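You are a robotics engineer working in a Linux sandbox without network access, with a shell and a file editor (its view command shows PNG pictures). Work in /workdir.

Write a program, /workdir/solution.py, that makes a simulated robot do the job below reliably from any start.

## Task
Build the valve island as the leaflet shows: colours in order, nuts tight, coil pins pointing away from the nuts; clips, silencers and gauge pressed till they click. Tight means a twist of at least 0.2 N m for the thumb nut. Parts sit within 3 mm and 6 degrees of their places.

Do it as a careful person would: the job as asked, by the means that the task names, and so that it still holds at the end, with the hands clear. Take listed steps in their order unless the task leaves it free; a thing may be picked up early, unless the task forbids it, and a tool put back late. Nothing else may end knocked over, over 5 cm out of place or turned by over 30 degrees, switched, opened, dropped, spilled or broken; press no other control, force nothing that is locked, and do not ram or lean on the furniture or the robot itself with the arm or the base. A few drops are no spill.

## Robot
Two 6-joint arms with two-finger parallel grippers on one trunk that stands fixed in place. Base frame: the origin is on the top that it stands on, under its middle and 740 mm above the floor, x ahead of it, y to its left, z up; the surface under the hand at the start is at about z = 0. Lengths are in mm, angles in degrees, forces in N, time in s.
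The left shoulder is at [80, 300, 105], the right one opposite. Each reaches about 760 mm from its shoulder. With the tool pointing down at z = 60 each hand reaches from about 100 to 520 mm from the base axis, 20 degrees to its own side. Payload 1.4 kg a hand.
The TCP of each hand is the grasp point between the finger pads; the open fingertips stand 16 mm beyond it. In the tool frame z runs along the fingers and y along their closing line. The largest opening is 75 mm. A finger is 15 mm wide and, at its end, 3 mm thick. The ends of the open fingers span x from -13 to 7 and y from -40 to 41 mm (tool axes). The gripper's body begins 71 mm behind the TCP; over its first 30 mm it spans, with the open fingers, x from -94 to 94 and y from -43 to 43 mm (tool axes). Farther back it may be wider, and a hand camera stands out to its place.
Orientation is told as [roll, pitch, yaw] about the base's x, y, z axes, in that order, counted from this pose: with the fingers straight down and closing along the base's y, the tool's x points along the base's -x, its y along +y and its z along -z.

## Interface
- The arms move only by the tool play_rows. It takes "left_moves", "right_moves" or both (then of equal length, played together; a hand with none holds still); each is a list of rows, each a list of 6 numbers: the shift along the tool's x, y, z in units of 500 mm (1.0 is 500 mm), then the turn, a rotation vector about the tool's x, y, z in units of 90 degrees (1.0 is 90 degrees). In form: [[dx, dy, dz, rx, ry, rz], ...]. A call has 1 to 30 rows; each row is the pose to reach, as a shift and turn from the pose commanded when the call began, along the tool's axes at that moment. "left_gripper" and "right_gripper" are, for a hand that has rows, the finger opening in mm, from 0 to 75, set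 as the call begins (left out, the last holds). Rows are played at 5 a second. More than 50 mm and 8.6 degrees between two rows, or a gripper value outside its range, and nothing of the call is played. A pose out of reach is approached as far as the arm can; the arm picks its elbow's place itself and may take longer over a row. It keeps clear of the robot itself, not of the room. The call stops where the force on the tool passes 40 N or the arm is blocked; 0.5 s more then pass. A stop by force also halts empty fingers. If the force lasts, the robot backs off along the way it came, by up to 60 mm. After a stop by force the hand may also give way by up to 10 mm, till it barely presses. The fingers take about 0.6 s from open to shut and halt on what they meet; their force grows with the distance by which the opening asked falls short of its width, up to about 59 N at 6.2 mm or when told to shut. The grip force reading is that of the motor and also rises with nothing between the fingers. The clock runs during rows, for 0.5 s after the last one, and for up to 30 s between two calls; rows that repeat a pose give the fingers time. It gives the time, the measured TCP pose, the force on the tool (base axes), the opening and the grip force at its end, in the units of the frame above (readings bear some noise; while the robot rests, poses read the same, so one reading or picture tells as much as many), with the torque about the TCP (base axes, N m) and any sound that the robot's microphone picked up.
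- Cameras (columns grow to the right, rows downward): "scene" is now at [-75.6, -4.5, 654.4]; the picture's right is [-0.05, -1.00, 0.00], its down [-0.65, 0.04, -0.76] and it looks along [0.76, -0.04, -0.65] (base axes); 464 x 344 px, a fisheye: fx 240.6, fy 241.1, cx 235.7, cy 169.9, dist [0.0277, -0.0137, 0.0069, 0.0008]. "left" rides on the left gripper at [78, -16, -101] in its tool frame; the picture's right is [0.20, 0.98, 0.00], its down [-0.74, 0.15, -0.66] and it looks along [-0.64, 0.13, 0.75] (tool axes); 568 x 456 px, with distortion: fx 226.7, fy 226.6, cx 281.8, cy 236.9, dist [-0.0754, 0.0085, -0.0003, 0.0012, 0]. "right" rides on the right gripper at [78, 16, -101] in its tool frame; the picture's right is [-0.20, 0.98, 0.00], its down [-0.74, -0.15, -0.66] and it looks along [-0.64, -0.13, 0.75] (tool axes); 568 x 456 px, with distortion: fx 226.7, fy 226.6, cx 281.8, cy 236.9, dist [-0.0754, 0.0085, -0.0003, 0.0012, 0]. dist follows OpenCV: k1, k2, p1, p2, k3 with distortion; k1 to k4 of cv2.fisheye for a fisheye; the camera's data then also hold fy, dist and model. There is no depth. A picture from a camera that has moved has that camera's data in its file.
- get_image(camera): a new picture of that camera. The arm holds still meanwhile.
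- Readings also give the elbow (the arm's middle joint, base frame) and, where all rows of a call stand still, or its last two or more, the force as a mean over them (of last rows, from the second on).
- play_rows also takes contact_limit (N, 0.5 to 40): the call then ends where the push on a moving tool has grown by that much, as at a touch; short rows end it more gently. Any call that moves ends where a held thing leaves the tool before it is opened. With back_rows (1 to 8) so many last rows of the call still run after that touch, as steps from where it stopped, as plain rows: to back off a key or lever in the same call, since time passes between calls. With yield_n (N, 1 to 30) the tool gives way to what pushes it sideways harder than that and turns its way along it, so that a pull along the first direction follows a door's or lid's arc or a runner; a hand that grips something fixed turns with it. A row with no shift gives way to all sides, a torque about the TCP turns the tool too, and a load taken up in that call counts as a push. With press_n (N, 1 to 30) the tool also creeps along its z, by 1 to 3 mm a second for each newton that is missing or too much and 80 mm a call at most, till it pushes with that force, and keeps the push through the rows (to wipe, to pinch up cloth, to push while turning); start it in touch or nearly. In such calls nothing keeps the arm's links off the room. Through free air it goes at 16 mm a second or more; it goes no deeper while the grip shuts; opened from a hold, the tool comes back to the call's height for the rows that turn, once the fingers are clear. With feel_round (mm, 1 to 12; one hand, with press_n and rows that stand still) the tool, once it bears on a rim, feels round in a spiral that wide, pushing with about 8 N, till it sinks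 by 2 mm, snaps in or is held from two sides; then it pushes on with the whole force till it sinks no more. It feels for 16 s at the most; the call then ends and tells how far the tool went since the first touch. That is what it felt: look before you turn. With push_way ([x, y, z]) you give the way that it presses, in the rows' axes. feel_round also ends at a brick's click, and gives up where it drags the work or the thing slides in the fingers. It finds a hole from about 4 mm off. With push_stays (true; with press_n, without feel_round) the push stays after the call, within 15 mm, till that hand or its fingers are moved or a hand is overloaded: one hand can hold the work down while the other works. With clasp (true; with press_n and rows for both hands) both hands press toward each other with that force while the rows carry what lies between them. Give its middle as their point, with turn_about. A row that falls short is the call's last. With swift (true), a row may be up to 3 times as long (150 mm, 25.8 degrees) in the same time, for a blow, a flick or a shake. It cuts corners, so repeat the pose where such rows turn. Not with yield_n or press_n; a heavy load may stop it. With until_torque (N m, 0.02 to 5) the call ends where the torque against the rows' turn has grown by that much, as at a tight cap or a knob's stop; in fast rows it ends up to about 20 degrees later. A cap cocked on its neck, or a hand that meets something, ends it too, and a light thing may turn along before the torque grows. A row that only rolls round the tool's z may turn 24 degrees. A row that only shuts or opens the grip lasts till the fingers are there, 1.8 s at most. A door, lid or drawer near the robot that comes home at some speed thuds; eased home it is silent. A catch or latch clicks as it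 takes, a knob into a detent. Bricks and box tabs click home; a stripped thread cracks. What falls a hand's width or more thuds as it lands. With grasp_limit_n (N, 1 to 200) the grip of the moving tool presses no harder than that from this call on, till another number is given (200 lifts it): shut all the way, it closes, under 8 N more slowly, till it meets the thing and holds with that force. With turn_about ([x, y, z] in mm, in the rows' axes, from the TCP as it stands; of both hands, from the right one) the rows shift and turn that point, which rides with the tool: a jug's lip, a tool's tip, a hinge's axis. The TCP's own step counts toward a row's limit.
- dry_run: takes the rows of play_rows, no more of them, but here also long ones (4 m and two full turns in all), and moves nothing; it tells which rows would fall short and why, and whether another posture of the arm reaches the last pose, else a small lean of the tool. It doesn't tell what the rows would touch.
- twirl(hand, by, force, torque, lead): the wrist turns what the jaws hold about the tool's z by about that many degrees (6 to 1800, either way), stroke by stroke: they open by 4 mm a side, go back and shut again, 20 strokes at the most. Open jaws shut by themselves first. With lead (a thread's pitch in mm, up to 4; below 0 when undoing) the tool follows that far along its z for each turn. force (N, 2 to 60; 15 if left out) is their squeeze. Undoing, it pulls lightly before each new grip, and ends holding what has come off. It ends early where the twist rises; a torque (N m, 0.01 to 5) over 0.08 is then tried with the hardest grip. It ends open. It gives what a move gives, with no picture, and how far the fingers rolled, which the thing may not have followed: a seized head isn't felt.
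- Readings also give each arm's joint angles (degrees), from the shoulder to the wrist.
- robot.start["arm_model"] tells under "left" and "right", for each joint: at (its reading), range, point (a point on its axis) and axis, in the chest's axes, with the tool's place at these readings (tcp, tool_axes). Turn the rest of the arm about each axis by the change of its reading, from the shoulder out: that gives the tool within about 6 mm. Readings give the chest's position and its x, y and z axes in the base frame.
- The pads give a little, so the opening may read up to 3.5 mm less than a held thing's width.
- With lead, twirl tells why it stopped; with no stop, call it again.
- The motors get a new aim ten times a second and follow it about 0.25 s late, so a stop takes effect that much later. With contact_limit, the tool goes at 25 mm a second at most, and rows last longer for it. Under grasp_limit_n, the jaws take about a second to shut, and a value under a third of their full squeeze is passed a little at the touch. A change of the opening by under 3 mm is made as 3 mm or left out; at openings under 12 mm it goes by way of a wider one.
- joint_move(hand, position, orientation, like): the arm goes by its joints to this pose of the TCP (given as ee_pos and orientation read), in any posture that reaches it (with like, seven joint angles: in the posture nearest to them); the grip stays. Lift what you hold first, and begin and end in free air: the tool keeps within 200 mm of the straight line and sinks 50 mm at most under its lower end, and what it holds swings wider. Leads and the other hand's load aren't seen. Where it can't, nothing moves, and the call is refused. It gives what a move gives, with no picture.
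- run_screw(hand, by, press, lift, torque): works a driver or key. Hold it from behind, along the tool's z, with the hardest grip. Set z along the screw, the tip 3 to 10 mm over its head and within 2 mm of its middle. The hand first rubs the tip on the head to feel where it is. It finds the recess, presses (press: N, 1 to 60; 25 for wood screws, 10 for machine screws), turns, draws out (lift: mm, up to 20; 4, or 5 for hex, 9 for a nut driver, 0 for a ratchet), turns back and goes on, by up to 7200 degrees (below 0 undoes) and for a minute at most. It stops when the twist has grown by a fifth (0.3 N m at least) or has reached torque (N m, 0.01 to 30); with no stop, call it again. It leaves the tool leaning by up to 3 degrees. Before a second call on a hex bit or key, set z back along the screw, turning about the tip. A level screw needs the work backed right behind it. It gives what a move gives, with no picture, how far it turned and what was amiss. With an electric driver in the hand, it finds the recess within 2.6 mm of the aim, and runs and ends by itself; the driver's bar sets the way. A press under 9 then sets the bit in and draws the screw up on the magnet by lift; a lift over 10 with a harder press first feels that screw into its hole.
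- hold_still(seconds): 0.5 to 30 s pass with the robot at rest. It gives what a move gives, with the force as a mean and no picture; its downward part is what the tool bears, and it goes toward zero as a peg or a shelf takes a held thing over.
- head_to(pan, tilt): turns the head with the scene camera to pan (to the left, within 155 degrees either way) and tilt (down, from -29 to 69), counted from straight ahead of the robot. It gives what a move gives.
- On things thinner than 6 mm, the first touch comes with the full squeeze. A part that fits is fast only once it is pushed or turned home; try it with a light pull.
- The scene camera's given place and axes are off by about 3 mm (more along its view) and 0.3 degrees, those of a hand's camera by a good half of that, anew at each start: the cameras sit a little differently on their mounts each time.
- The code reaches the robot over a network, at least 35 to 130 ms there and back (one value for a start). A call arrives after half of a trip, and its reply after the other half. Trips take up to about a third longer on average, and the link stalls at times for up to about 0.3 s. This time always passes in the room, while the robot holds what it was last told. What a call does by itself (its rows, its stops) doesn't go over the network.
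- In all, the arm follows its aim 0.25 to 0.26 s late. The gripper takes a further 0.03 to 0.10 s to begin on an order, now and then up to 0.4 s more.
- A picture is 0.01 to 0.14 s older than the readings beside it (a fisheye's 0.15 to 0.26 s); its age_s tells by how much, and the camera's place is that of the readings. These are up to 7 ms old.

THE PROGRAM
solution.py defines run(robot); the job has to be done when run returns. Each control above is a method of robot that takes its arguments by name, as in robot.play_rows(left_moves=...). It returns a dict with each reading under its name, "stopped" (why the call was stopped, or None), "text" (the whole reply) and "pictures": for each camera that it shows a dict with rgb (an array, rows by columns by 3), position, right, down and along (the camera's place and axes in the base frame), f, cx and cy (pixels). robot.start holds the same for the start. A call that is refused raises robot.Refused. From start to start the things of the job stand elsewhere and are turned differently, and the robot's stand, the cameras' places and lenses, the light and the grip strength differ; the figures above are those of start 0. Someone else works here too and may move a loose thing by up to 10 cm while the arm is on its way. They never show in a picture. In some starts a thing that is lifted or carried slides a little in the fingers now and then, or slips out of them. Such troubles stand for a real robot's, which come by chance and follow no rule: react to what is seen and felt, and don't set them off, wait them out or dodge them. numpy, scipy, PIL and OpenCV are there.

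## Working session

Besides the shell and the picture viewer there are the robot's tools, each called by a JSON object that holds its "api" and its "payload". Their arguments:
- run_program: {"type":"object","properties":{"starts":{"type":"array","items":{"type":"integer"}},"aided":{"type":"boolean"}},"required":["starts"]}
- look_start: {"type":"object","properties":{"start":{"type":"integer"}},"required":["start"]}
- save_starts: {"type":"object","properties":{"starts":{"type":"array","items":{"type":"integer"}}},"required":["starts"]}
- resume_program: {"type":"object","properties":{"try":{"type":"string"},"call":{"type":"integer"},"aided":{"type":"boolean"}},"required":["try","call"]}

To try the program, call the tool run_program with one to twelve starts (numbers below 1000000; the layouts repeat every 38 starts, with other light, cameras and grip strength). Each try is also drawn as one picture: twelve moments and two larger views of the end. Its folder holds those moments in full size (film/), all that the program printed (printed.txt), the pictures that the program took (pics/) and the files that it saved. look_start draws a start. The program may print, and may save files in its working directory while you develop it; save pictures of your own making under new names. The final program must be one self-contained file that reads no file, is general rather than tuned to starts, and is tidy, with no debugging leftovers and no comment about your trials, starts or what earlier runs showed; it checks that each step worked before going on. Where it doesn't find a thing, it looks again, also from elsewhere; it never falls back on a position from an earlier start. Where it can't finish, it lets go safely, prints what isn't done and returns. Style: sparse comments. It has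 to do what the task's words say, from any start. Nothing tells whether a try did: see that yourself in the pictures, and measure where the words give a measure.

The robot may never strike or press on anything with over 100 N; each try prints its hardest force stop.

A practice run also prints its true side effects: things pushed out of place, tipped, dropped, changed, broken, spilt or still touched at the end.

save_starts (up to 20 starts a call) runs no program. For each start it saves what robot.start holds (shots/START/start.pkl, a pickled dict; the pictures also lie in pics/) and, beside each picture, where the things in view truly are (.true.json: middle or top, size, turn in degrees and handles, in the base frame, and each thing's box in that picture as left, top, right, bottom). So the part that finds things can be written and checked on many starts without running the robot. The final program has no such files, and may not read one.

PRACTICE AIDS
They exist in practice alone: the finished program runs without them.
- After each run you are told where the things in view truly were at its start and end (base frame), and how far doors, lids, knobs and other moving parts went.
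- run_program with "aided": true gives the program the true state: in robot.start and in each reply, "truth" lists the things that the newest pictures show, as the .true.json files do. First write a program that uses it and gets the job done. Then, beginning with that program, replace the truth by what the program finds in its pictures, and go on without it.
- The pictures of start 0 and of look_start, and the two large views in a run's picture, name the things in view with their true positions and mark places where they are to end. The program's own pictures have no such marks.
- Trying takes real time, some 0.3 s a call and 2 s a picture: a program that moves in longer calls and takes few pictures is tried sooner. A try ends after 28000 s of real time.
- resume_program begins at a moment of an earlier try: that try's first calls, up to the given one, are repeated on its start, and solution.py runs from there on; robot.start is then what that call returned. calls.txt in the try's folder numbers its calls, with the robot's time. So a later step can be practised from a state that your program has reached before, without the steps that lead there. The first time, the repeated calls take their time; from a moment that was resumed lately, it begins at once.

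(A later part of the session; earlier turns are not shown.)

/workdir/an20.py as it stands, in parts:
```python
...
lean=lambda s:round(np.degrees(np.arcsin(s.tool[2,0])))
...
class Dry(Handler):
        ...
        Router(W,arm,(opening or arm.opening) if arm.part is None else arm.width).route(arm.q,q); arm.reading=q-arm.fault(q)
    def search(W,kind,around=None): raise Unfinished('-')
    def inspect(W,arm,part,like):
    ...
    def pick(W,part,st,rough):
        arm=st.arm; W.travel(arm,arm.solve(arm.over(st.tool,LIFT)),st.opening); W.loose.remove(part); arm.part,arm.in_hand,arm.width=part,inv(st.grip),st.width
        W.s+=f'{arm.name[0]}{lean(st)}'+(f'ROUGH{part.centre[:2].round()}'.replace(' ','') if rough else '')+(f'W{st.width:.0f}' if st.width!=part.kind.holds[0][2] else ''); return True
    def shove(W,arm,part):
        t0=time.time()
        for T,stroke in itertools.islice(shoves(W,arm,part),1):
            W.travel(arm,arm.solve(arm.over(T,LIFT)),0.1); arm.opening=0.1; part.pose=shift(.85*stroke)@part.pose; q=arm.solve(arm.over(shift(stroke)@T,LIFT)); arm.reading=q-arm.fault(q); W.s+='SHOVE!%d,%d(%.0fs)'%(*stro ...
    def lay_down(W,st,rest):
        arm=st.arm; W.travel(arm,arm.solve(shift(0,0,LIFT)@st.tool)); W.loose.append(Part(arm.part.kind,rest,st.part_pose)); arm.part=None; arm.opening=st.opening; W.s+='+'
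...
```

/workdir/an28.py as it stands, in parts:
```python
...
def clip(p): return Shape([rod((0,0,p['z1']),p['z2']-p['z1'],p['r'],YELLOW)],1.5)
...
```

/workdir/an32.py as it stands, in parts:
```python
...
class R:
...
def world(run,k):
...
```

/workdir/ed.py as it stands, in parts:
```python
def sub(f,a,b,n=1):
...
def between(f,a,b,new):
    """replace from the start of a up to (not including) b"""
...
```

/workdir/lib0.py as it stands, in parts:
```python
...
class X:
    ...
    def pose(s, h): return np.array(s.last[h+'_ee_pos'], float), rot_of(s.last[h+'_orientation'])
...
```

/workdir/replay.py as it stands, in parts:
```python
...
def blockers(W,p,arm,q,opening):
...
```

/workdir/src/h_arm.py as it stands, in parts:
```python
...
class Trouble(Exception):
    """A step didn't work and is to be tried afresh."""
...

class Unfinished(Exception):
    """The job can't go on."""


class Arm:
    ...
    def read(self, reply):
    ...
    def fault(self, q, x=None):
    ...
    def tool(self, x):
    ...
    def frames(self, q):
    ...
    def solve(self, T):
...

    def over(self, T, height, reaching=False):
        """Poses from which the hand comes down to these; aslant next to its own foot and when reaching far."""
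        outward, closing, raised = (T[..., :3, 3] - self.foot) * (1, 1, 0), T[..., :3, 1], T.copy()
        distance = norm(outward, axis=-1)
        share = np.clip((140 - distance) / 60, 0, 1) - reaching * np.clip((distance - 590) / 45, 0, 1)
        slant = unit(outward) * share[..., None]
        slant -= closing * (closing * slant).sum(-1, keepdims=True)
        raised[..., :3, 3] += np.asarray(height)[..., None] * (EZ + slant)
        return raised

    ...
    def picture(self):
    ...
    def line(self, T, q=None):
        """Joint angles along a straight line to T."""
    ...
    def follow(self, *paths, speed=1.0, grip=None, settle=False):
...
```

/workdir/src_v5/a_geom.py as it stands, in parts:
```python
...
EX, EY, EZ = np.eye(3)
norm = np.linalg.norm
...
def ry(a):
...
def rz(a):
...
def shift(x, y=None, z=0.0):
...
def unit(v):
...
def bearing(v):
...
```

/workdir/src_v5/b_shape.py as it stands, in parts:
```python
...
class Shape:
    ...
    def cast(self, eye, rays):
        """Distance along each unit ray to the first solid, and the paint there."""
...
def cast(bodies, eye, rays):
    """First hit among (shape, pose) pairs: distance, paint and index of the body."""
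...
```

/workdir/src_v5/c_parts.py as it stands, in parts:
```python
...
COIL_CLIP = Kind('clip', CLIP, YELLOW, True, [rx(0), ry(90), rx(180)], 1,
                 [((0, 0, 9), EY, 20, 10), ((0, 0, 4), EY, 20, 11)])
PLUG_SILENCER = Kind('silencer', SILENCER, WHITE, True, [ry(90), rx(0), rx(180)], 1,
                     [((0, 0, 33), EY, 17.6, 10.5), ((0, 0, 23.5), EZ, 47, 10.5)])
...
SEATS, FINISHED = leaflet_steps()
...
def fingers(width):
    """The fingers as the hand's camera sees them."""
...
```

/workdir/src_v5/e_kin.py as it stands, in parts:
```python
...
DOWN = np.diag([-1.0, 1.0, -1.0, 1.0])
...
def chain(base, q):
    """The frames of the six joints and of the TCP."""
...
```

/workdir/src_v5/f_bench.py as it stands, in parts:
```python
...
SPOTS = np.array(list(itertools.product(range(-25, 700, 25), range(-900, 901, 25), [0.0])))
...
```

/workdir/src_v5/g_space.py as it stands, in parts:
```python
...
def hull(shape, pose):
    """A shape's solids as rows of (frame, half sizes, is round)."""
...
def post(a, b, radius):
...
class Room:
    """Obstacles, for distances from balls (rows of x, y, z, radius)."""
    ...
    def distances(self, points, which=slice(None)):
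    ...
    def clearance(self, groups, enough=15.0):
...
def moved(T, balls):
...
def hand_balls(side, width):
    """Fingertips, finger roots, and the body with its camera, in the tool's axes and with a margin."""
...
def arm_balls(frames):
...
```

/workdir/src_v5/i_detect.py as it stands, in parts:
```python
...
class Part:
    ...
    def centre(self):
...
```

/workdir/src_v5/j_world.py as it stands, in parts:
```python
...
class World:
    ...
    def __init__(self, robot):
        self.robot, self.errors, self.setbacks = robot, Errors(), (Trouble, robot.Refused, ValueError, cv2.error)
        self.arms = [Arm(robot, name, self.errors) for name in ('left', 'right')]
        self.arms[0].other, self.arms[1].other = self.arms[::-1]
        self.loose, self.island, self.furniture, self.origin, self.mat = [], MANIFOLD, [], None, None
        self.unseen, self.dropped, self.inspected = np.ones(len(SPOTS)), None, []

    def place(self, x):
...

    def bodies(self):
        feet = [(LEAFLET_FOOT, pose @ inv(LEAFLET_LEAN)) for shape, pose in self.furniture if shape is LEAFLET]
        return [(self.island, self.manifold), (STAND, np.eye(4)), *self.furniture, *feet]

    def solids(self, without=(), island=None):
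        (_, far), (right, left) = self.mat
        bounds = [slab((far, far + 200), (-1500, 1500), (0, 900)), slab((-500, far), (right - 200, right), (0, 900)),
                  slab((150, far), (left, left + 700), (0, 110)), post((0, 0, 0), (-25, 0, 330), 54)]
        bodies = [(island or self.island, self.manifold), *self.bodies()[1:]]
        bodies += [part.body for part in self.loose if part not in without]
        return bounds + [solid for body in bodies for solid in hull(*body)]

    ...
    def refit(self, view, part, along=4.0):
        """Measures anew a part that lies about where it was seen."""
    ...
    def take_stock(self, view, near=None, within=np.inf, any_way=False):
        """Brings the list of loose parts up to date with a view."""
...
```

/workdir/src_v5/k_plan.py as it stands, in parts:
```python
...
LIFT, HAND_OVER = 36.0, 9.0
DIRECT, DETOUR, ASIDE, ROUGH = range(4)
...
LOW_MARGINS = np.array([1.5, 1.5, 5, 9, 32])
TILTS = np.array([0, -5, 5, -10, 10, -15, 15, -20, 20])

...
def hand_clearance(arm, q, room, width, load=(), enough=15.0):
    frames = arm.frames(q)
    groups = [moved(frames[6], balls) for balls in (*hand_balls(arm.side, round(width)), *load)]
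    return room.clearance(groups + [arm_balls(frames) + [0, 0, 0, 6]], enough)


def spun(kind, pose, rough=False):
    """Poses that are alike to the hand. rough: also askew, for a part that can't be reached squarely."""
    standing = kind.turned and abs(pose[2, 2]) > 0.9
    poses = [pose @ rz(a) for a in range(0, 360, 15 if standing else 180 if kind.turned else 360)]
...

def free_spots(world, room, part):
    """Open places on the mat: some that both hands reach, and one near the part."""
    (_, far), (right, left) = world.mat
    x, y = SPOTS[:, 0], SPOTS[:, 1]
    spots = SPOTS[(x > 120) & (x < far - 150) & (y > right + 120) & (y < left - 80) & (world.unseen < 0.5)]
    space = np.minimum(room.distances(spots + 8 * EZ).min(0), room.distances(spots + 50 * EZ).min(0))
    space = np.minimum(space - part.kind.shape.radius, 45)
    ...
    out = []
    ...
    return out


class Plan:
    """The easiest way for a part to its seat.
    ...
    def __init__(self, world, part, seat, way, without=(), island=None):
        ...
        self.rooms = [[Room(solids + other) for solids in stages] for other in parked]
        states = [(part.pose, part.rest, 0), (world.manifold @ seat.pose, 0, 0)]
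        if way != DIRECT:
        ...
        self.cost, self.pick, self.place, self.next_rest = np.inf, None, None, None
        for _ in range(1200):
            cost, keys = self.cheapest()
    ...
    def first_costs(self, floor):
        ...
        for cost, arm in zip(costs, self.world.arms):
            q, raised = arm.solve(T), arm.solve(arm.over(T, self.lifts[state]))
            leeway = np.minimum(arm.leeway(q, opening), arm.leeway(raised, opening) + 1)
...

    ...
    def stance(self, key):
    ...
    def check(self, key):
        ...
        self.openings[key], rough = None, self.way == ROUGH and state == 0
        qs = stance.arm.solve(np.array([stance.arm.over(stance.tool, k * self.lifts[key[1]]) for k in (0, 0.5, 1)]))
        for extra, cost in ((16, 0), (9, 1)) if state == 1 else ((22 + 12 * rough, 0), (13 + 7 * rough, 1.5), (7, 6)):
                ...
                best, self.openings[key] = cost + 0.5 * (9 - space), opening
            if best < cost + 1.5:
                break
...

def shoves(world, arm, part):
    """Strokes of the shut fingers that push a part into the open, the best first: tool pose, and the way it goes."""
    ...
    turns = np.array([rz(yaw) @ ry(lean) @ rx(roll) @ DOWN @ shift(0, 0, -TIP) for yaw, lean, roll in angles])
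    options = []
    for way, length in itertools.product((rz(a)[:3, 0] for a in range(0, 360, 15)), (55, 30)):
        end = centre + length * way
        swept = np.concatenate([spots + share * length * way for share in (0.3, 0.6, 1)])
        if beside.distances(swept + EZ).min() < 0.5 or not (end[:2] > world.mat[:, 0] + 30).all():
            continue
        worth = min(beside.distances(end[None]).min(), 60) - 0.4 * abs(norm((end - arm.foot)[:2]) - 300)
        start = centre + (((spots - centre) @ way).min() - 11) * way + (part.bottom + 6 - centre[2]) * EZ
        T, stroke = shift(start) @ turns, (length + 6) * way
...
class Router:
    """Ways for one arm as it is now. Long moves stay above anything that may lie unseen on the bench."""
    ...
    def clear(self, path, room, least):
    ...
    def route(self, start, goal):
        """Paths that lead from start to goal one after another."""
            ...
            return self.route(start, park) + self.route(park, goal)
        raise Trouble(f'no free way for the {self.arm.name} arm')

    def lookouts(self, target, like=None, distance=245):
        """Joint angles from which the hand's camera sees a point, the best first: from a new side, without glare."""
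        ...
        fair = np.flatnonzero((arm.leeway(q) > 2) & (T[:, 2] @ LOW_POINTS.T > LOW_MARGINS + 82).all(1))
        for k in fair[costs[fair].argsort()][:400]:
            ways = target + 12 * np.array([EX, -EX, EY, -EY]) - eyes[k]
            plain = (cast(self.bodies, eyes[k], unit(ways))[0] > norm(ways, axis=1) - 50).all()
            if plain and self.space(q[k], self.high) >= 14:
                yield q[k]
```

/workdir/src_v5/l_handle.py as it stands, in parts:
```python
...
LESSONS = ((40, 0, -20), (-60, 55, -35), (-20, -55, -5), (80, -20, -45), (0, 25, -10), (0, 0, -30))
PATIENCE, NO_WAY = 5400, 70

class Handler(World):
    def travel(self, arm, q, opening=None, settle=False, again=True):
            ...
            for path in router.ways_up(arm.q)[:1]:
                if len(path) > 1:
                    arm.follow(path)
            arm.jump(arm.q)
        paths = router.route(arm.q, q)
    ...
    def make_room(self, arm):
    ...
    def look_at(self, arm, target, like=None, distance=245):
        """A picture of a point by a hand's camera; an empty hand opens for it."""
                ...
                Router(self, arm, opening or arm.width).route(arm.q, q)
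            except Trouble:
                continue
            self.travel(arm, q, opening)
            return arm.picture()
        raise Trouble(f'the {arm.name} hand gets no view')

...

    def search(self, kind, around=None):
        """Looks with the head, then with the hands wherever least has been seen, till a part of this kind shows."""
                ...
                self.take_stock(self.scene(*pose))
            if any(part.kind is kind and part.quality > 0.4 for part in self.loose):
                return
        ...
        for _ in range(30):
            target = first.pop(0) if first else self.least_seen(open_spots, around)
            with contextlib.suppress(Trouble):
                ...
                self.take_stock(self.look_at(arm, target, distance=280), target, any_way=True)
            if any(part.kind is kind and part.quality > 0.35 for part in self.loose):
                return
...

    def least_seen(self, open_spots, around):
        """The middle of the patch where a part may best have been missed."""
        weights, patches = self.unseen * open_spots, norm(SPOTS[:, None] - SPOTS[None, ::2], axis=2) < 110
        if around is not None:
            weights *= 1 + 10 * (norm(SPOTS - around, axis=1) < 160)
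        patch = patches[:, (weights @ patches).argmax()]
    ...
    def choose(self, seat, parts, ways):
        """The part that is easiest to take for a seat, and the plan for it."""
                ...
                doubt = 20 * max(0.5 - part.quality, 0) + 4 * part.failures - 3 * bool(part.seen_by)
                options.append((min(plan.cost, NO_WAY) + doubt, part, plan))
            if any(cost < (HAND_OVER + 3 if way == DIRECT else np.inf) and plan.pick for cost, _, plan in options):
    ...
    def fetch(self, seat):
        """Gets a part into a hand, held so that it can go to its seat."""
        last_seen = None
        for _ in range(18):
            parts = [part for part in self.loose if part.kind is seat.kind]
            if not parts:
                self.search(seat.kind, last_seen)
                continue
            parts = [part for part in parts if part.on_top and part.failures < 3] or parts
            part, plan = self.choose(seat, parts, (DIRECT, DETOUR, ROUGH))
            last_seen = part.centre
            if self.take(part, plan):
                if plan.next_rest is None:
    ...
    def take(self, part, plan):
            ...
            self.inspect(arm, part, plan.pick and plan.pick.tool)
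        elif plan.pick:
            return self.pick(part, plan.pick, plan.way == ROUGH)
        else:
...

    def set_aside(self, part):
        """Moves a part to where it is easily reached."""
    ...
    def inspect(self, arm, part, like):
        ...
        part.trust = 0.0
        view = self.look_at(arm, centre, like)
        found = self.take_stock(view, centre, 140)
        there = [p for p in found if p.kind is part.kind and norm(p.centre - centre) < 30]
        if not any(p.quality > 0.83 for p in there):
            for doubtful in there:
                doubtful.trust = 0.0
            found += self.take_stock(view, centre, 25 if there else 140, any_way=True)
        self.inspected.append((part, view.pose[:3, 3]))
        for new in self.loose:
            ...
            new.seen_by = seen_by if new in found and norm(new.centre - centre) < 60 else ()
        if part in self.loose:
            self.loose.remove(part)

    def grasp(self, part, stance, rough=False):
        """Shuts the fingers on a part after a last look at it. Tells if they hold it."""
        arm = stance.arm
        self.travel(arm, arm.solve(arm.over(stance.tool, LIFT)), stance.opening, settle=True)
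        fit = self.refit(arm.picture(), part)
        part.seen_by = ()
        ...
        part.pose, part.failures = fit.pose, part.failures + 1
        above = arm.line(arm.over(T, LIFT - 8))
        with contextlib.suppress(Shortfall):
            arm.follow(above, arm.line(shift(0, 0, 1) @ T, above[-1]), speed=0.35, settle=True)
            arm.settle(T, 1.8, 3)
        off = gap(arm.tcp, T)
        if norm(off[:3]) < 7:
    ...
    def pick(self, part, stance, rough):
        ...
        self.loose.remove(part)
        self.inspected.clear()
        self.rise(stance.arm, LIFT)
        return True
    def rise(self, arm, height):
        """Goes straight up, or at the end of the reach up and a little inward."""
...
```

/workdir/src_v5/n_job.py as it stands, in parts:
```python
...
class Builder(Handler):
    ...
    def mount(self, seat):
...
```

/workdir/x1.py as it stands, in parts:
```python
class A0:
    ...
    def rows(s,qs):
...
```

```bash
cd /workdir && python - <<'E'
from ed import *
between('h_arm.py',"    def over(self, T, height, reaching=False):","        slant -= closing","""    def over(self, T, height, reaching=False):
        \"\"\"Poses from which the hand comes down to these; aslant next to the robot itself and when reaching far.\"\"\"
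        spot, closing, raised = T[..., :3, 3] * (1, 1, 0), T[..., :3, 1], T.copy()
        outward = spot - self.foot * (1, 1, 0)
        distance = norm(outward, axis=-1)
        share = np.clip((140 - distance) / 60, 0, 1) - reaching * np.clip((distance - 590) / 45, 0, 1)
        slant = unit(outward) * share[..., None] + unit(spot) * np.clip((115 - norm(spot, axis=-1)) / 35, 0, 1)[..., None]
""")
sub('h_arm.py',"""        slant = unit(outward) * share[..., None] + unit(spot) * np.clip((115 - norm(spot, axis=-1)) / 35, 0, 1)[..., None]
""","""        slant = unit(outward) * share[..., None]
        slant += unit(spot) * np.clip((115 - norm(spot, axis=-1, keepdims=True)) / 35, 0, 1)
""")
sub('h_arm.py','''class Unfinished(Exception):''','''class NoWay(Trouble):
    """The arm can't get to where it is wanted."""


class Unfinished(Exception):''')
# world
sub('j_world.py',"post((0, 0, 0), (-25, 0, 330), 54)","post((-8, 0, 0), (-33, 0, 330), 54)")
sub('j_world.py',"""        self.unseen, self.dropped, self.inspected = np.ones(len(SPOTS)), None, []
""","""        self.unseen, self.dropped, self.last_seen = np.ones(len(SPOTS)), None, None
        self.inspected, self.refuted = [], []
""")
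sub('j_world.py',"""    def bodies(self):
""","""    def candidates(self, kind, least):
        \"\"\"The parts of a kind worth trying. Finds count less where a close look has shown nothing, or grips fail.\"\"\"
        return [part for part in self.loose if part.kind is kind and part.quality - 0.06 * part.failures
                - 0.1 * sum(norm(part.centre - spot) < 24 for spot in self.refuted) > least]

    def bodies(self):
""")
# planning
sub('k_plan.py',"""TILTS = np""","""GUARD = Room([post((0, 0, -20), (0, 0, 62), 56)])
TILTS = np""")
sub('k_plan.py',"""    frames = arm.frames(q)
    groups = [moved(frames[6], balls) for balls in (*hand_balls(arm.side, round(width)), *load)]
""","""    frames = arm.frames(q)
    if norm(frames[6][:2, 3]) < 130:
        # the robot keeps the fingers off its stand by its own readings
        as_read = chain(arm.foot, q - arm.fault(q))[6]
        tips = [moved(as_read, hand_balls(arm.side, round(w))[0]) for w in (width, min(width, 20))]
        enough = GUARD.clearance(tips, enough)
    groups = [moved(frames[6], balls) for balls in (*hand_balls(arm.side, round(width)), *load)]
""")
sub('k_plan.py',"""def free_spots(""","""def eased(world, part):
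    \"\"\"Where to aim for a part that is hard to get: a little away from what it lies next to, or nearer the arm.\"\"\"
    steps = 3.5 * np.array([rz(a)[:3, 0] for a in range(0, 360, 15)])
    space = Room([solid for body in world.bodies() for solid in hull(*body)]).distances(part.centre + steps).min(0)
    reach = np.min([norm(part.centre + steps - arm.foot, axis=1) for arm in world.arms], 0)
    step = steps[reach.argmin()] if reach.min() > 620 else steps[space.argmax()] * (space.min() < 30)
    return shift(step) @ part.pose


def free_spots(""")
sub('k_plan.py',"states = [(part.pose, part.rest, 0), (world","states = [(eased(world, part) if way == ROUGH else part.pose, part.rest, 0), (world")
sub('k_plan.py',"arm.solve(arm.over(T, self.lifts[state]))","arm.solve(arm.over(T, self.lifts[state], state == 0))")
between('k_plan.py',"        qs = stance.arm.solve(np.array([stance.arm.over(","            if best < cost + 1.5:","""        arm, lift = stance.arm, self.lifts[key[1]]
        qs = arm.solve(np.array([arm.over(stance.tool, share * lift, state == 0) for share in (0, 0.5, 1)]))
        for extra, cost in ((16, 0), (9, 1)) if state == 1 else ((22 + 12 * rough, 0), (13 + 7 * rough, 1.5), (7, 6)):
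            least, opening = 2 - 2.5 * rough, min(stance.width + extra, 75)
            leeway = arm.leeway(qs, opening).min()
            space = 9.0 - 99 * (leeway < 2 - rough * self.daring)
            for q in qs:
                if space >= least:
                    space = hand_clearance(arm, q, self.rooms[key[0]][state], opening, enough=space)
            total = cost + 0.5 * (9 - space) + 3 * max(1 - leeway, 0)
            if space >= least and total < best:
                best, self.openings[key] = total, opening
""")
sub('k_plan.py',"""    options = []
    for way, length in""","""    least, farthest = min(beside.distances(spots + EZ).min() - 1, 0.5), max(norm((centre - arm.foot)[:2]) - 15, 540)
    options = []
    for way, length in""")
sub('k_plan.py',"""        if beside.distances(swept + EZ).min() < 0.5 or not (end[:2] > world.mat[:, 0] + 30).all():
            continue
        worth = min(beside.distances(end[None]).min(), 60) - 0.4 * abs(norm((end - arm.foot)[:2]) - 300)
""","""        reach = norm((end - arm.foot)[:2])
        if beside.distances(swept + EZ).min() < least or reach > farthest or (end[:2] < world.mat[:, 0] + 30).any():
            continue
        worth = min(beside.distances(end[None]).min(), 60) - 0.4 * abs(reach - 300)
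""")
sub('k_plan.py',"raise Trouble(f'no free way for","raise NoWay(f'no free way for")
between('k_plan.py',"        for k in fair[costs[fair].argsort()][:400]:","            if plain and self.space","""        demands = ((5, 6), (12, 50)) if target[2] < 25 else ((12, 50),)
        for (ring, depth), k in itertools.product(demands, fair[costs[fair].argsort()][:400]):
            ways = target + ring * np.array([EX, -EX, EY, -EY]) - eyes[k]
            plain = (cast(self.bodies, eyes[k], unit(ways))[0] > norm(ways, axis=1) - depth).all()
""")
# handling
sub('l_handle.py',"""                if len(path) > 1:
                    arm.follow(path)
""","""                with contextlib.suppress(Shortfall):
                    if len(path) > 1:
                        arm.follow(path)
""")
sub('l_handle.py',"""            except Trouble:
                continue
            self.travel(arm, q, opening)""","""            except NoWay:
                continue
            self.travel(arm, q, opening)""")
sub('l_handle.py',"raise Trouble(f'the {arm.name} hand gets no view')","raise NoWay(f'the {arm.name} hand gets no view')")
sub('l_handle.py',"def search(self, kind, around=None):","def search(self, kind):")
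sub('l_handle.py',"if any(part.kind is kind and part.quality > 0.4 for part in self.loose):","if self.candidates(kind, 0.4):")
sub('l_handle.py',"if any(part.kind is kind and part.quality > 0.35 for part in self.loose):","if self.candidates(kind, 0.35):")
sub('l_handle.py',"self.least_seen(open_spots, around)","self.least_seen(open_spots)")
sub('l_handle.py',"def least_seen(self, open_spots, around):","def least_seen(self, open_spots):")
sub('l_handle.py',"""        if around is not None:
            weights *= 1 + 10 * (norm(SPOTS - around, axis=1) < 160)""","""        if self.last_seen is not None:
            weights *= 1 + 10 * (norm(SPOTS - self.last_seen, axis=1) < 160)""")
between('l_handle.py',"        last_seen = None\n        for _ in range(18):","            parts = [part for part in parts if part.on_top","""        for _ in range(18):
            parts = self.candidates(seat.kind, 0.15)
            if not parts:
                self.search(seat.kind)
                continue
""")
sub('l_handle.py',"            last_seen = part.centre\n","            if part.quality > 0.45:\n                self.last_seen = part.centre\n")
between('l_handle.py',"        elif plan.pick:\n            return self.pick(","    def set_aside","""        elif part.failures > 2.5 and part.quality > 0.4 and self.shove(arm, part):
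            part.failures, part.seen_by = 0.5, ()
        elif plan.pick:
            return self.pick(part, plan.pick, plan.way == ROUGH)
        else:
            part.failures, part.seen_by = part.failures + 1, ()
            near = [p for p in self.loose if p is not part and norm(p.centre - part.centre) < 170]
            other = next((p for p in near if Plan(self, part, plan.seat, ROUGH, [p]).pick), None)
            if other and part.failures < 4:
                self.set_aside(other)
        return False

    def shove(self, arm, part):
        \"\"\"Pushes a part that can't be gripped where it lies a little way with the shut fingers. Tells if it did.\"\"\"
        self.make_room(arm.other)
        for T, stroke in itertools.islice(shoves(self, arm, part), 1):
            arm.misses.append(T)
            with contextlib.suppress(NoWay, Shortfall):
                self.travel(arm, arm.solve(arm.over(T, LIFT)), 0.0, settle=True)
                T = shift((self.refit(arm.picture(), part).pose - part.pose)[:3, 3] * (1, 1, 0)) @ T
                arm.follow(arm.line(T), speed=0.25, settle=True)
                arm.follow(arm.line(shift(stroke) @ T), speed=0.1)
                part.pose = shift(0.85 * stroke) @ part.pose
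                self.rise(arm, LIFT)
                return True
        return False

""")
sub('l_handle.py',"""        view = self.look_at(arm, centre, like)
        found = self.take_stock(view, centre, 140)
""","""        try:
            view = self.look_at(arm, centre, like)
        except NoWay:
            part.seen_by, part.failures = {arm, *part.seen_by}, part.failures + 0.5
            self.refuted += [centre] * 3 * (part.quality < 0.5)
            return
        found = self.take_stock(view, centre, 140)
""")
sub('l_handle.py',"""        if part in self.loose:
            self.loose.remove(part)

    def grasp""","""        if part in self.loose:
            self.loose.remove(part)
        if not any(p.kind is part.kind and norm(p.centre - centre) < 30 for p in self.loose):
            self.refuted.append(centre)

    def grasp""")
sub('l_handle.py',"""        self.travel(arm, arm.solve(arm.over(stance.tool, LIFT)), stance.opening, settle=True)
        fit""","""        try:
            self.travel(arm, arm.solve(arm.over(stance.tool, LIFT, True)), stance.opening, settle=True)
        except (NoWay, Shortfall):
            part.failures += 0.5
            return False
        fit""")
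sub('l_handle.py',"above = arm.line(arm.over(T, LIFT - 8))","above = arm.line(arm.over(T, LIFT - 8, True))")
sub('l_handle.py',"        self.inspected.clear()\n","        self.inspected, self.last_seen = [], None\n")
sub('l_handle.py',"PATIENCE, NO_WAY = 5400, 70","PATIENCE, NO_PLAN = 3800, 70")
sub('l_handle.py',"min(plan.cost, NO_WAY)","min(plan.cost, NO_PLAN)")
E
sed -n '/^def unit/,+3p' src/a_geom.py
python build.py; python lint.py | grep -v "unused local"
sed -i 's/def search(W,kind,around=None)/def search(W,kind)/; s/arm.over(st.tool,LIFT))/arm.over(st.tool,LIFT,True))/' an20.py
python - <<'E'
s=open('an20.py').read()
s=s.replace("time.time()-t0)\n    def lay_down","time.time()-t0); return True\n    def lay_down"); open('an20.py','w').write(s)
E
cat > an73.py <<'E'
from replay import *
from an57 import why
CASES={'201':(17,PLUG_SILENCER,0,(626.5,-635.7),44),'210':(17,PLUG_SILENCER,0,(483.3,-135),95),'204':(14,COIL_CLIP,0,(71.2,6.8),0),'202':(15,COIL_CLIP,0,(4.5,-357),0),'126':(15,COIL_CLIP,0,(6.3,-353),0),'132':(15,COIL_CLIP,0,(133.4,-319),0),'114':(17,PLUG_SILENCER,0,(604,-507),78)}
for c in sys.argv[1:]:
    k,kind,rest,xy,yaw=CASES[c]; W=world('runs/01%d_start'%(8 if c>'200' else 7)+c,k); seat=SEATS[k]
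    W.loose=[p for p in W.loose if norm(p.centre[:2]-xy)>30 and p.kind is not kind and p.quality>.6]
    p=Part(kind,rest,rz(yaw)@kind.rests[rest]); p.pose=shift(*(xy-p.centre[:2]))@p.pose; W.loose.append(p); print(c,p.centre,p.pose[:3,2],(eased(W,p)-p.pose)[:3,3])
    for p.failures in (0,1,2,3,4):
        t=time.time(); _,plan=W.choose(seat,[p],(DIRECT,DETOUR,ROUGH)); st=plan.pick
        if st:
            a=st.arm; qs=a.solve(np.array([st.tool,a.over(st.tool,LIFT,True)])); R=Router(W,a,st.opening)
            try: r=len(R.route(a.park,qs[1]))
            except NoWay: r='NOWAY'
            print('  plan',p.failures,plan.way,round(plan.cost,1),a.name,lean(st.tool),st.width,st.opening,qs[0].round(),a.leeway(qs,st.opening),[round(hand_clearance(a,q,plan.rooms[W.arms.index(a)][0],st.opening),1) for q in qs],r,'%.1fs'%(time.time()-t)); break
    a=min(W.arms,key=lambda a:norm(p.centre-a.foot)); t=time.time()
    print('  shove',[(s.round(),lean(T)) for T,s in itertools.islice(shoves(W,a,p),1)],'%.1fs'%(time.time()-t))
    t=time.time(); print('  look',[(a.frames(q)[6]@a.mount)[:3,3].round() for q in itertools.islice(Router(W,a,75).lookouts(p.centre),2)],'%.1fs'%(time.time()-t))
E
python an73.py 201 210 204 202 126 132 114
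```

```text
def unit(v):
    return v / (norm(v, axis=-1, keepdims=True) + 1e-12)


2476 lines
unused globals []
never read []
never set ['Refused', 'default_rng', 'get_image', 'head_to', 'hold_still', 'joint_move', 'normal', 'play_rows', 'start', 'suppress']
long lines []
201 [ 626.5  -635.7     8.99] [0.72 0.69 0.  ] [-3.03  1.75  0.  ]
  plan 0 1 27.1 right -45 47.0 69.0 [-28.  66.  36.  34. -13. -13.] [12.31 30.24] [15.0, 15.0] 3 0.5s
  shove [(array([-16.,  59.,   0.]), 20)] 0.6s
  look [array([ 399., -475.,  156.]), array([ 467., -407.,  156.])] 0.0s
210 [ 483.3  -135.      8.99] [-0.09  1.    0.  ] [3.5 0.  0. ]
  plan 0 3 24.1 right -10 47.0 75 [ 22.  50.  57.  64.  -3. -16.] [21.97 13.45] [np.float64(1.8), 15.0] 3 1.5s
  shove [(array([ 0., 36.,  0.]), 0)] 2.0s
  look [array([ 442., -294.,  190.]), array([ 426., -290.,  190.])] 0.0s
204 [71.2  6.8  6.7] [0. 0. 1.] [3.5 0.  0. ]
  shove [] 3.5s
  look [array([ 89., 171., 188.]), array([119., 219., 175.])] 0.0s
202 [   4.5 -357.     6.7] [0. 0. 1.] [-3.5  0.   0. ]
  plan 2 3 48.1 right 34 20 40 [-145.   14.  135.   69.    0.  -24.] [-1.29  0.13] [np.float64(7.6), 15.0] 3 0.8s
  shove [(array([ 0., 36.,  0.]), 30)] 1.1s
  look [array([  99., -443.,  216.]), array([  61., -447.,  227.])] 0.0s
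126 [   6.3 -353.     6.7] [0. 0. 1.] [-3.5  0.   0. ]
  plan 3 3 49.7 right 34 20 40 [-145.   13.  135.   69.    1.  -24.] [-1.41 -0.51] [np.float64(6.1), 15.0] 3 0.7s
  shove [] 1.0s
  look [array([  89., -420.,  227.]), array([ 173., -394.,  221.])] 0.0s
132 [ 133.4 -319.     6.7] [0. 0. 1.] [0. 0. 0.]
  plan 0 3 27.1 right 24 20 40 [-25.  -0. 142.  67.  -4. -24.] [1.17 9.85] [np.float64(8.2), 15.0] 3 0.7s
  shove [(array([31., 53.,  0.]), 30)] 4.4s
  look [array([  49., -433.,  207.]), array([  82., -417.,  225.])] 0.0s
114 [ 604.   -507.      8.99] [0.21 0.98 0.  ] [0. 0. 0.]
  plan 0 3 35.2 right -30 47.0 54.0 [-23.  55.  50.  47.  11.  20.] [25.92 16.18] [np.float64(2.3), np.float64(2.3)] 3 1.2s
  shove [(array([-9., 35.,  0.]), 0)] 0.9s
  look [array([ 423., -418.,  196.]), array([ 409., -412.,  178.])] 0.0s
```

```bash
cd /workdir && python - <<'E'
from ed import *
sub('k_plan.py',"""        tips = [moved(as_read, hand_balls(arm.side, round(w))[0]) for w in (width, min(width, 20))]
        enough = GUARD.clearance(tips, enough)
""","""        enough = GUARD.clearance([moved(as_read, hand_balls(arm.side, round(width))[0])], enough)
""")
E
python an73.py 204; python an46.py 018_start202 662 672 675 677 687 719; python - <<'E'
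from replay import *
W=world('runs/018_start204',14)
for a in W.arms:
    for ln,yaw in ((0,180),(-20,180),(-40,180),(20,0),(0,90*-a.side)):
        T=shift(71.2,6.8,16)@rz(yaw)@ry(ln)@DOWN; q=a.solve(T); print(a.name,ln,yaw,q.round(),chain(a.foot,q-a.fault(q))[6][:3,3].round(1))
    print(W.errors.x[a.first:a.first+24].round(1))
E
```

```text
204 [71.2  6.8  6.7] [0. 0. 1.] [3.5 0.  0. ]
  shove [] 4.4s
  look [array([ 89., 171., 188.]), array([119., 219., 175.])] 0.1s
left 0 180 [-99.  10. 120.  50.  -0. -81.] [53.  -0.4 17.1]
left -20 180 [-87.   9. 120.  52. -20. -93.] [55.7 -1.2 18.3]
left -40 180 [ -76.   15.  116.   60.  -39. -108.] [58.4 -0.2 17.5]
left 20 0 [-72.  17. 118.  52. -19.  70.] [59.5 -3.1 17.5]
left 0 -90 [-90.  18. 109.  52.  -0.   0.] [53.3 -2.5 16.4]
[ 0.1 -0.3  0.2  1.8  0.9 -2.3 -0.   0.1  0.2  0.  -0.  -0.   0.  -0.  -0.   0.8  0.9  1.1 -0.2 -0.2  0.  12.9 -4.1  2.2]
right 0 180 [100.  13. 114.  53.  -0.  80.] [46.6 25.2 19.2]
right -20 180 [ 89.  12. 114.  54.  20.  91.] [50.3 26.  20. ]
right -40 180 [ 78.  17. 112.  61.  39. 105.] [53.7 24.  18. ]
right 20 0 [ 74.  19. 113.  54.  19. -73.] [54.8 25.1 17.7]
right 0 90 [ 92.  21. 103.  56.  -0.  -2.] [48.1 27.  16.7]
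[ 0.1 -0.7 -0.8  5.3 -0.2  1.6  0.  -0.   0.1 -0.  -0.2 -0.1  0.1 -0.1  0.1  0.1  0.2  1.  -0.1  0.3  0.  21.1 -0.4 -7.1]
```

View /workdir/v/a.png

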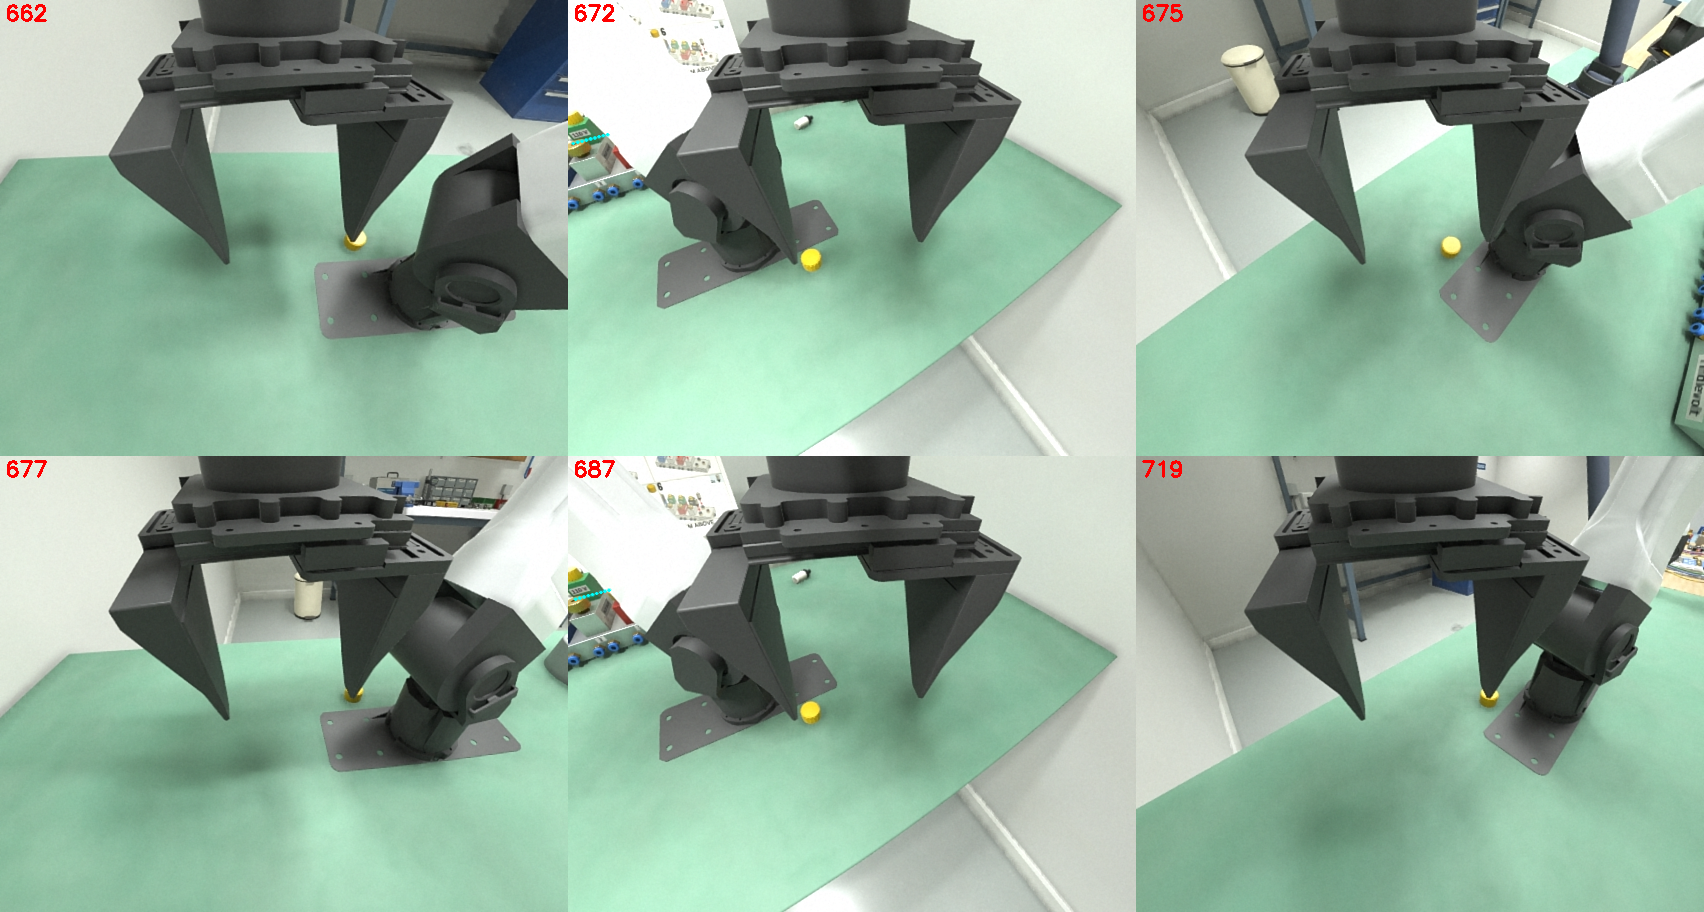

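```bash
cd /workdir && python - <<'E'
from ed import *
between('k_plan.py',"        backs = [shift(-arm.mount","        T = (shift(target) @ turns","""        rays = [unit(np.array([-0.3 if abs(aside) > 0.3 else -0.53, 0.07 * arm.side + aside, 0.845])) * (distance + far)
                for far, aside in sights]
        backs = [shift(-arm.mount[:3, 3] - ray) for ray in rays]
""")
E
cat > an74.py <<'E'
from replay import *
W=world('runs/018_start204',14); seat=SEATS[14]; W.loose=[]
p=Part(COIL_CLIP,0,shift(71.2,6.8)); W.loose=[p]
plan=Plan(W,p,seat,ROUGH); c=plan.first_costs(0); print(len(plan.openings),np.isfinite(c[:,0]).sum()); rows=[]
S=W.solids([p]); R=Room(S)
for k,i,j in np.argwhere(np.isfinite(c[:,0])):
    st=plan.stance((k,0,i,j)); a=st.arm; q=a.solve(st.tool); T=chain(a.foot,q-a.fault(q))[6]
    for o in (40,54):
        g=GUARD.clearance([moved(T,hand_balls(a.side,o)[0])]); f=a.frames(q)
        r=R.clearance([moved(f[6],b) for b in hand_balls(a.side,o)]+[arm_balls(f)+[0,0,0,6]])
        rows.append((min(g,r),a.name,lean(st.tool),round(bearing(st.tool[:3,1])),o,round(g,1),round(r,1),[(b[0],b[1],b[2].tolist()) for b in blockers(W,p,a,q,o)]))
for r in sorted(rows,key=lambda r:-r[0])[:10]: print(*r)
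E
python an74.py
```

```text
1200 1389
5.453088192091691 left 34 90 54 5.5 14.6 []
5.033201514281686 left 35 90 54 5.0 11.5 []
4.1561671963605065 left 34 90 54 4.2 15.0 []
3.7597395595592715 left 29 90 54 3.8 9.5 []
3.712090573377978 left -40 -90 54 3.7 15.0 []
3.3032531606659816 left 34 90 40 3.3 14.6 []
2.7428118796007652 left 35 90 40 2.7 11.5 []
2.425396513708691 left 29 90 40 2.9 2.4 [(2, np.float64(2.4), [-20.0, 0.0, 165.0])]
2.425396513708691 left 29 90 54 5.0 2.4 [(2, np.float64(2.4), [-20.0, 0.0, 165.0])]
2.134346670001108 right 34 105 54 2.1 15.0 []
```

```bash
cd /workdir && python - <<'E'
from ed import *
sub('k_plan.py',"for _ in range(1200):","for _ in range(5000):")
E
time python an73.py 204 202 126; cat x6.py | head -30; cat an55.py | head -60
```

```text
204 [71.2  6.8  6.7] [0. 0. 1.] [3.5 0.  0. ]
  plan 0 3 23.1 left 35 20 54 [-64.  26. 113.  58. -31.  60.] [30.03 17.88] [np.float64(5.0), 15.0] 3 12.4s
  shove [] 3.4s
  look [array([ 89., 171., 188.]), array([119., 219., 175.])] 0.0s
202 [   4.5 -357.     6.7] [0. 0. 1.] [-3.5  0.   0. ]
  plan 2 3 48.1 right 34 20 40 [-145.   14.  135.   69.    0.  -24.] [-1.29  0.13] [np.float64(7.6), 15.0] 3 0.6s
  shove [(array([ 0., 36.,  0.]), 30)] 0.8s
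  look [array([ 131., -376.,  216.]), array([ 148., -403.,  200.])] 0.0s
126 [   6.3 -353.     6.7] [0. 0. 1.] [-3.5  0.   0. ]
  plan 3 3 49.7 right 34 20 40 [-145.   13.  135.   69.    1.  -24.] [-1.41 -0.51] [np.float64(6.1), 15.0] 3 0.7s
  shove [] 1.1s
  look [array([ 132., -375.,  216.]), array([ 149., -402.,  200.])] 0.0s
PATIENCE = 1150
_enter = Fitting.enter
def _dropping(s):
    arm, W = s.arm, s.world
    if s.seat in W.to_drop:
        W.to_drop.remove(s.seat)
        for _ in range(20):
            T = shift(W.rng.uniform(-45, 15), W.rng.uniform(-45, 45), W.rng.uniform(0, 25)) @ s.goal(s.seat.travel + 20)
            try:
                if arm.leeway(arm.solve(T)) > 3 and Router(W, arm, 75).space(arm.solve(T), Router(W, arm, 75).low) > 8:
                    W.travel(arm, arm.solve(T)); break
            except Trouble: pass
        arm.grip(min(arm.width + 14, 75)); W.rise(arm, 30); arm.grip(0)
        raise Trouble('let fall at %s' % apply(inv(W.manifold) @ T @ arm.in_hand, (0, 0, 0)).round())
    _enter(s)
Fitting.enter = _dropping
def _loosely(s, left): s.arm.part = None
Fitting.screw = _loosely
_sits = Builder.sits
Builder.sits = lambda s, seat, pose: pose is not None if seat.kind is THUMB_NUT else _sits(s, seat, pose)
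def run(robot):
    seed = int(abs(robot.start['right_ee_pos'][0]) * 10); W = Builder(robot); W.rng = np.random.default_rng(seed); mode = seed % 3
    order, drops = [([0, 1, 2, 3, 4, 5, 6, 7, 8, 9, 12, 16, 18], range(13)), ([0, 1, 2, 3, 8, 9, 10, 12, 13, 14, 11, 16, 17, 18, 4], range(4, 15)), ([16, 18, 17, 0, 1, 2, 3, 5, 6, 9, 13, 10, 14], (0, 1, 2, 5, 7, 8, 9, 10, 11, 12))][mode]
    SEATS[:] = [SEATS[i] for i in order]; island = MANIFOLD; W.to_drop = [SEATS[i] for i in drops]
    for seat in SEATS:
        seat.island = island; island = Shape(island.solids + [placed(seat.pose, solid) for solid in seat.kind.shape.solids])
    note('order', order); T('mode', mode); W.prepare()
    for kind in ((PLUG_SILENCER, COIL_CLIP), (PLUG_GAUGE,), ())[mode]:
        for part in sorted([p for p in W.loose if p.kind is kind], key=lambda p: -p.quality)[:1]:
            try:
"""synthetic hard places"""
from an20 import *
D=pickle.load(open('lay.pkl','rb'))
def bare(n):
    W=Dry(R0(n)); M=W.origin=D[n][0]; W.furniture=[(LEAFLET,D[n][1]),(RAIL,M@shift(114,-280))]; W.unseen*=0
    W.mat=np.array([[-40,M[0,3]+390],[M[1,3]-598,M[1,3]+598]])
    for a in W.arms: a.park=W.parking(a,45); a.reading=a.park.copy()
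    return W
def sample_case(seed):
    rng=np.random.default_rng(seed); n=int(rng.integers(38)); W=bare(n); si=int(rng.choice([3,3,7,11,11,15,16,17,17,18,18])); kind=SEATS[si].kind
    B=W.bodies(); rooms=[Room(hull(*b)) for b in (B[0],B[1],B[3],B[4])]; mode=rng.integers(3)
    while 1:
        x,y=rng.uniform(0,645),W.origin[1,3]+rng.uniform(-490,490); rest=int(rng.integers(kind.usual))
        if x<60 and rng.random()<.8: continue
        p=Part(kind,rest,shift(x,y)@rz(rng.uniform(0,360))@kind.rests[rest]); pts=apply(p.pose,kind.shape.rims[::2,0])*(1,1,0)+2*EZ
        d=np.array([r.distances(pts).min() for r in rooms]); r=min(norm([x-60,y-300]),norm([x-60,y+300]))
        if (d>(14,5,12,17)).all() and r<630 and norm([x,y])>130 and (r<150,r>500,d[[0,2,3]].min()<45)[mode]: return W,n,si,p,d,r
def trial(seed):
    W,n,si,p,d,r=sample_case(seed); seat=SEATS[si]; W.loose=[p]; c=p.centre; yaw=bearing(p.pose[:3,2 if abs(p.pose[2,2])<.9 else 0]); t0=time.time(); ok=True
    try:
        W.clear_ahead(SEATS[0]); W.s+='|'; W.island=seat.island
        st=W.fetch(seat); W.travel(st.arm,st.arm.solve(shift(0,0,seat.travel+8)@st.tool))
    except (Trouble,Unfinished) as e: W.s+=' !'+str(e); ok=False
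    print('ok ' if ok else 'BAD',seed,'n',n,'M',W.origin[:2,3].round(),si,p.kind.name,'r%d'%p.rest,c[:2].round(),'yaw %.0f'%yaw,'d',d.round(),'r %.0f'%r,W.s,'%.0fs'%(time.time()-t0),flush=True)
if __name__=='__main__':
    a=sys.argv[1:]
    for seed in (range(int(a[1]),int(a[2])) if a[0]=='r' else map(int,a)): trial(seed)
real	0m22.026s
user	0m21.986s
sys	0m0.176s
```

```bash
cd /workdir; ls; wc -l src/*.py; nproc; free -g
```

```text
an1.py
an10.py
an11.py
an12.py
an13.py
an14.py
an15.py
an16.py
an17.py
an18.py
an19.py
an2.py
an20.py
an21.py
an22.py
an23.py
an24.py
an25.py
an26.py
an27.py
an28.py
an29.py
an3.py
an30.py
an31.py
an32.py
an33.py
an34.py
an35.py
an36.py
an4.py
an40.py
an41.py
an42.py
an43.py
an44.py
an45.py
an46.py
an47.py
an48.py
an49.py
an5.py
an50.py
an51.py
an52.py
an53.py
an54.py
an55.py
an56.py
an57.py
an58.py
an59.py
an6.py
an60.py
an61.py
an62.py
an63.py
an64.py
an65.py
an66.py
an67.py
an68.py
an69.py
an7.py
an70.py
an71.py
an72.py
an73.py
an74.py
an8.py
an9.py
build.py
cal.pkl
cam0.py
col.pkl
dev.py
e1.py
e2.py
e3.py
ed.py
fall.pkl
kin_chk.py
lay.pkl
lib0.py
lint.py
logs
man.pkl
man38.pkl
man_cams.pkl
mock0.py
pics
rec.py
replay.py
runs
self.pkl
sh.py
shots
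solution.py
src
src_v1
src_v2
src_v3
src_v4
src_v5
start0
tools.py
tr.py
v
x1.py
x2.py
x3.py
x4.py
x5.py
x6.py
    87 src/a_geom.py
   132 src/b_shape.py
   149 src/c_parts.py
   159 src/d_view.py
    49 src/e_kin.py
    74 src/f_bench.py
   133 src/g_space.py
   273 src/h_arm.py
   232 src/i_detect.py
   182 src/j_world.py
   319 src/k_plan.py
   343 src/l_handle.py
   197 src/m_fit.py
   147 src/n_job.py
  2476 total
2
               total        used        free      shared  buff/cache   available
Mem:               3           0           3           0           0           3
Swap:              0           0           0
```

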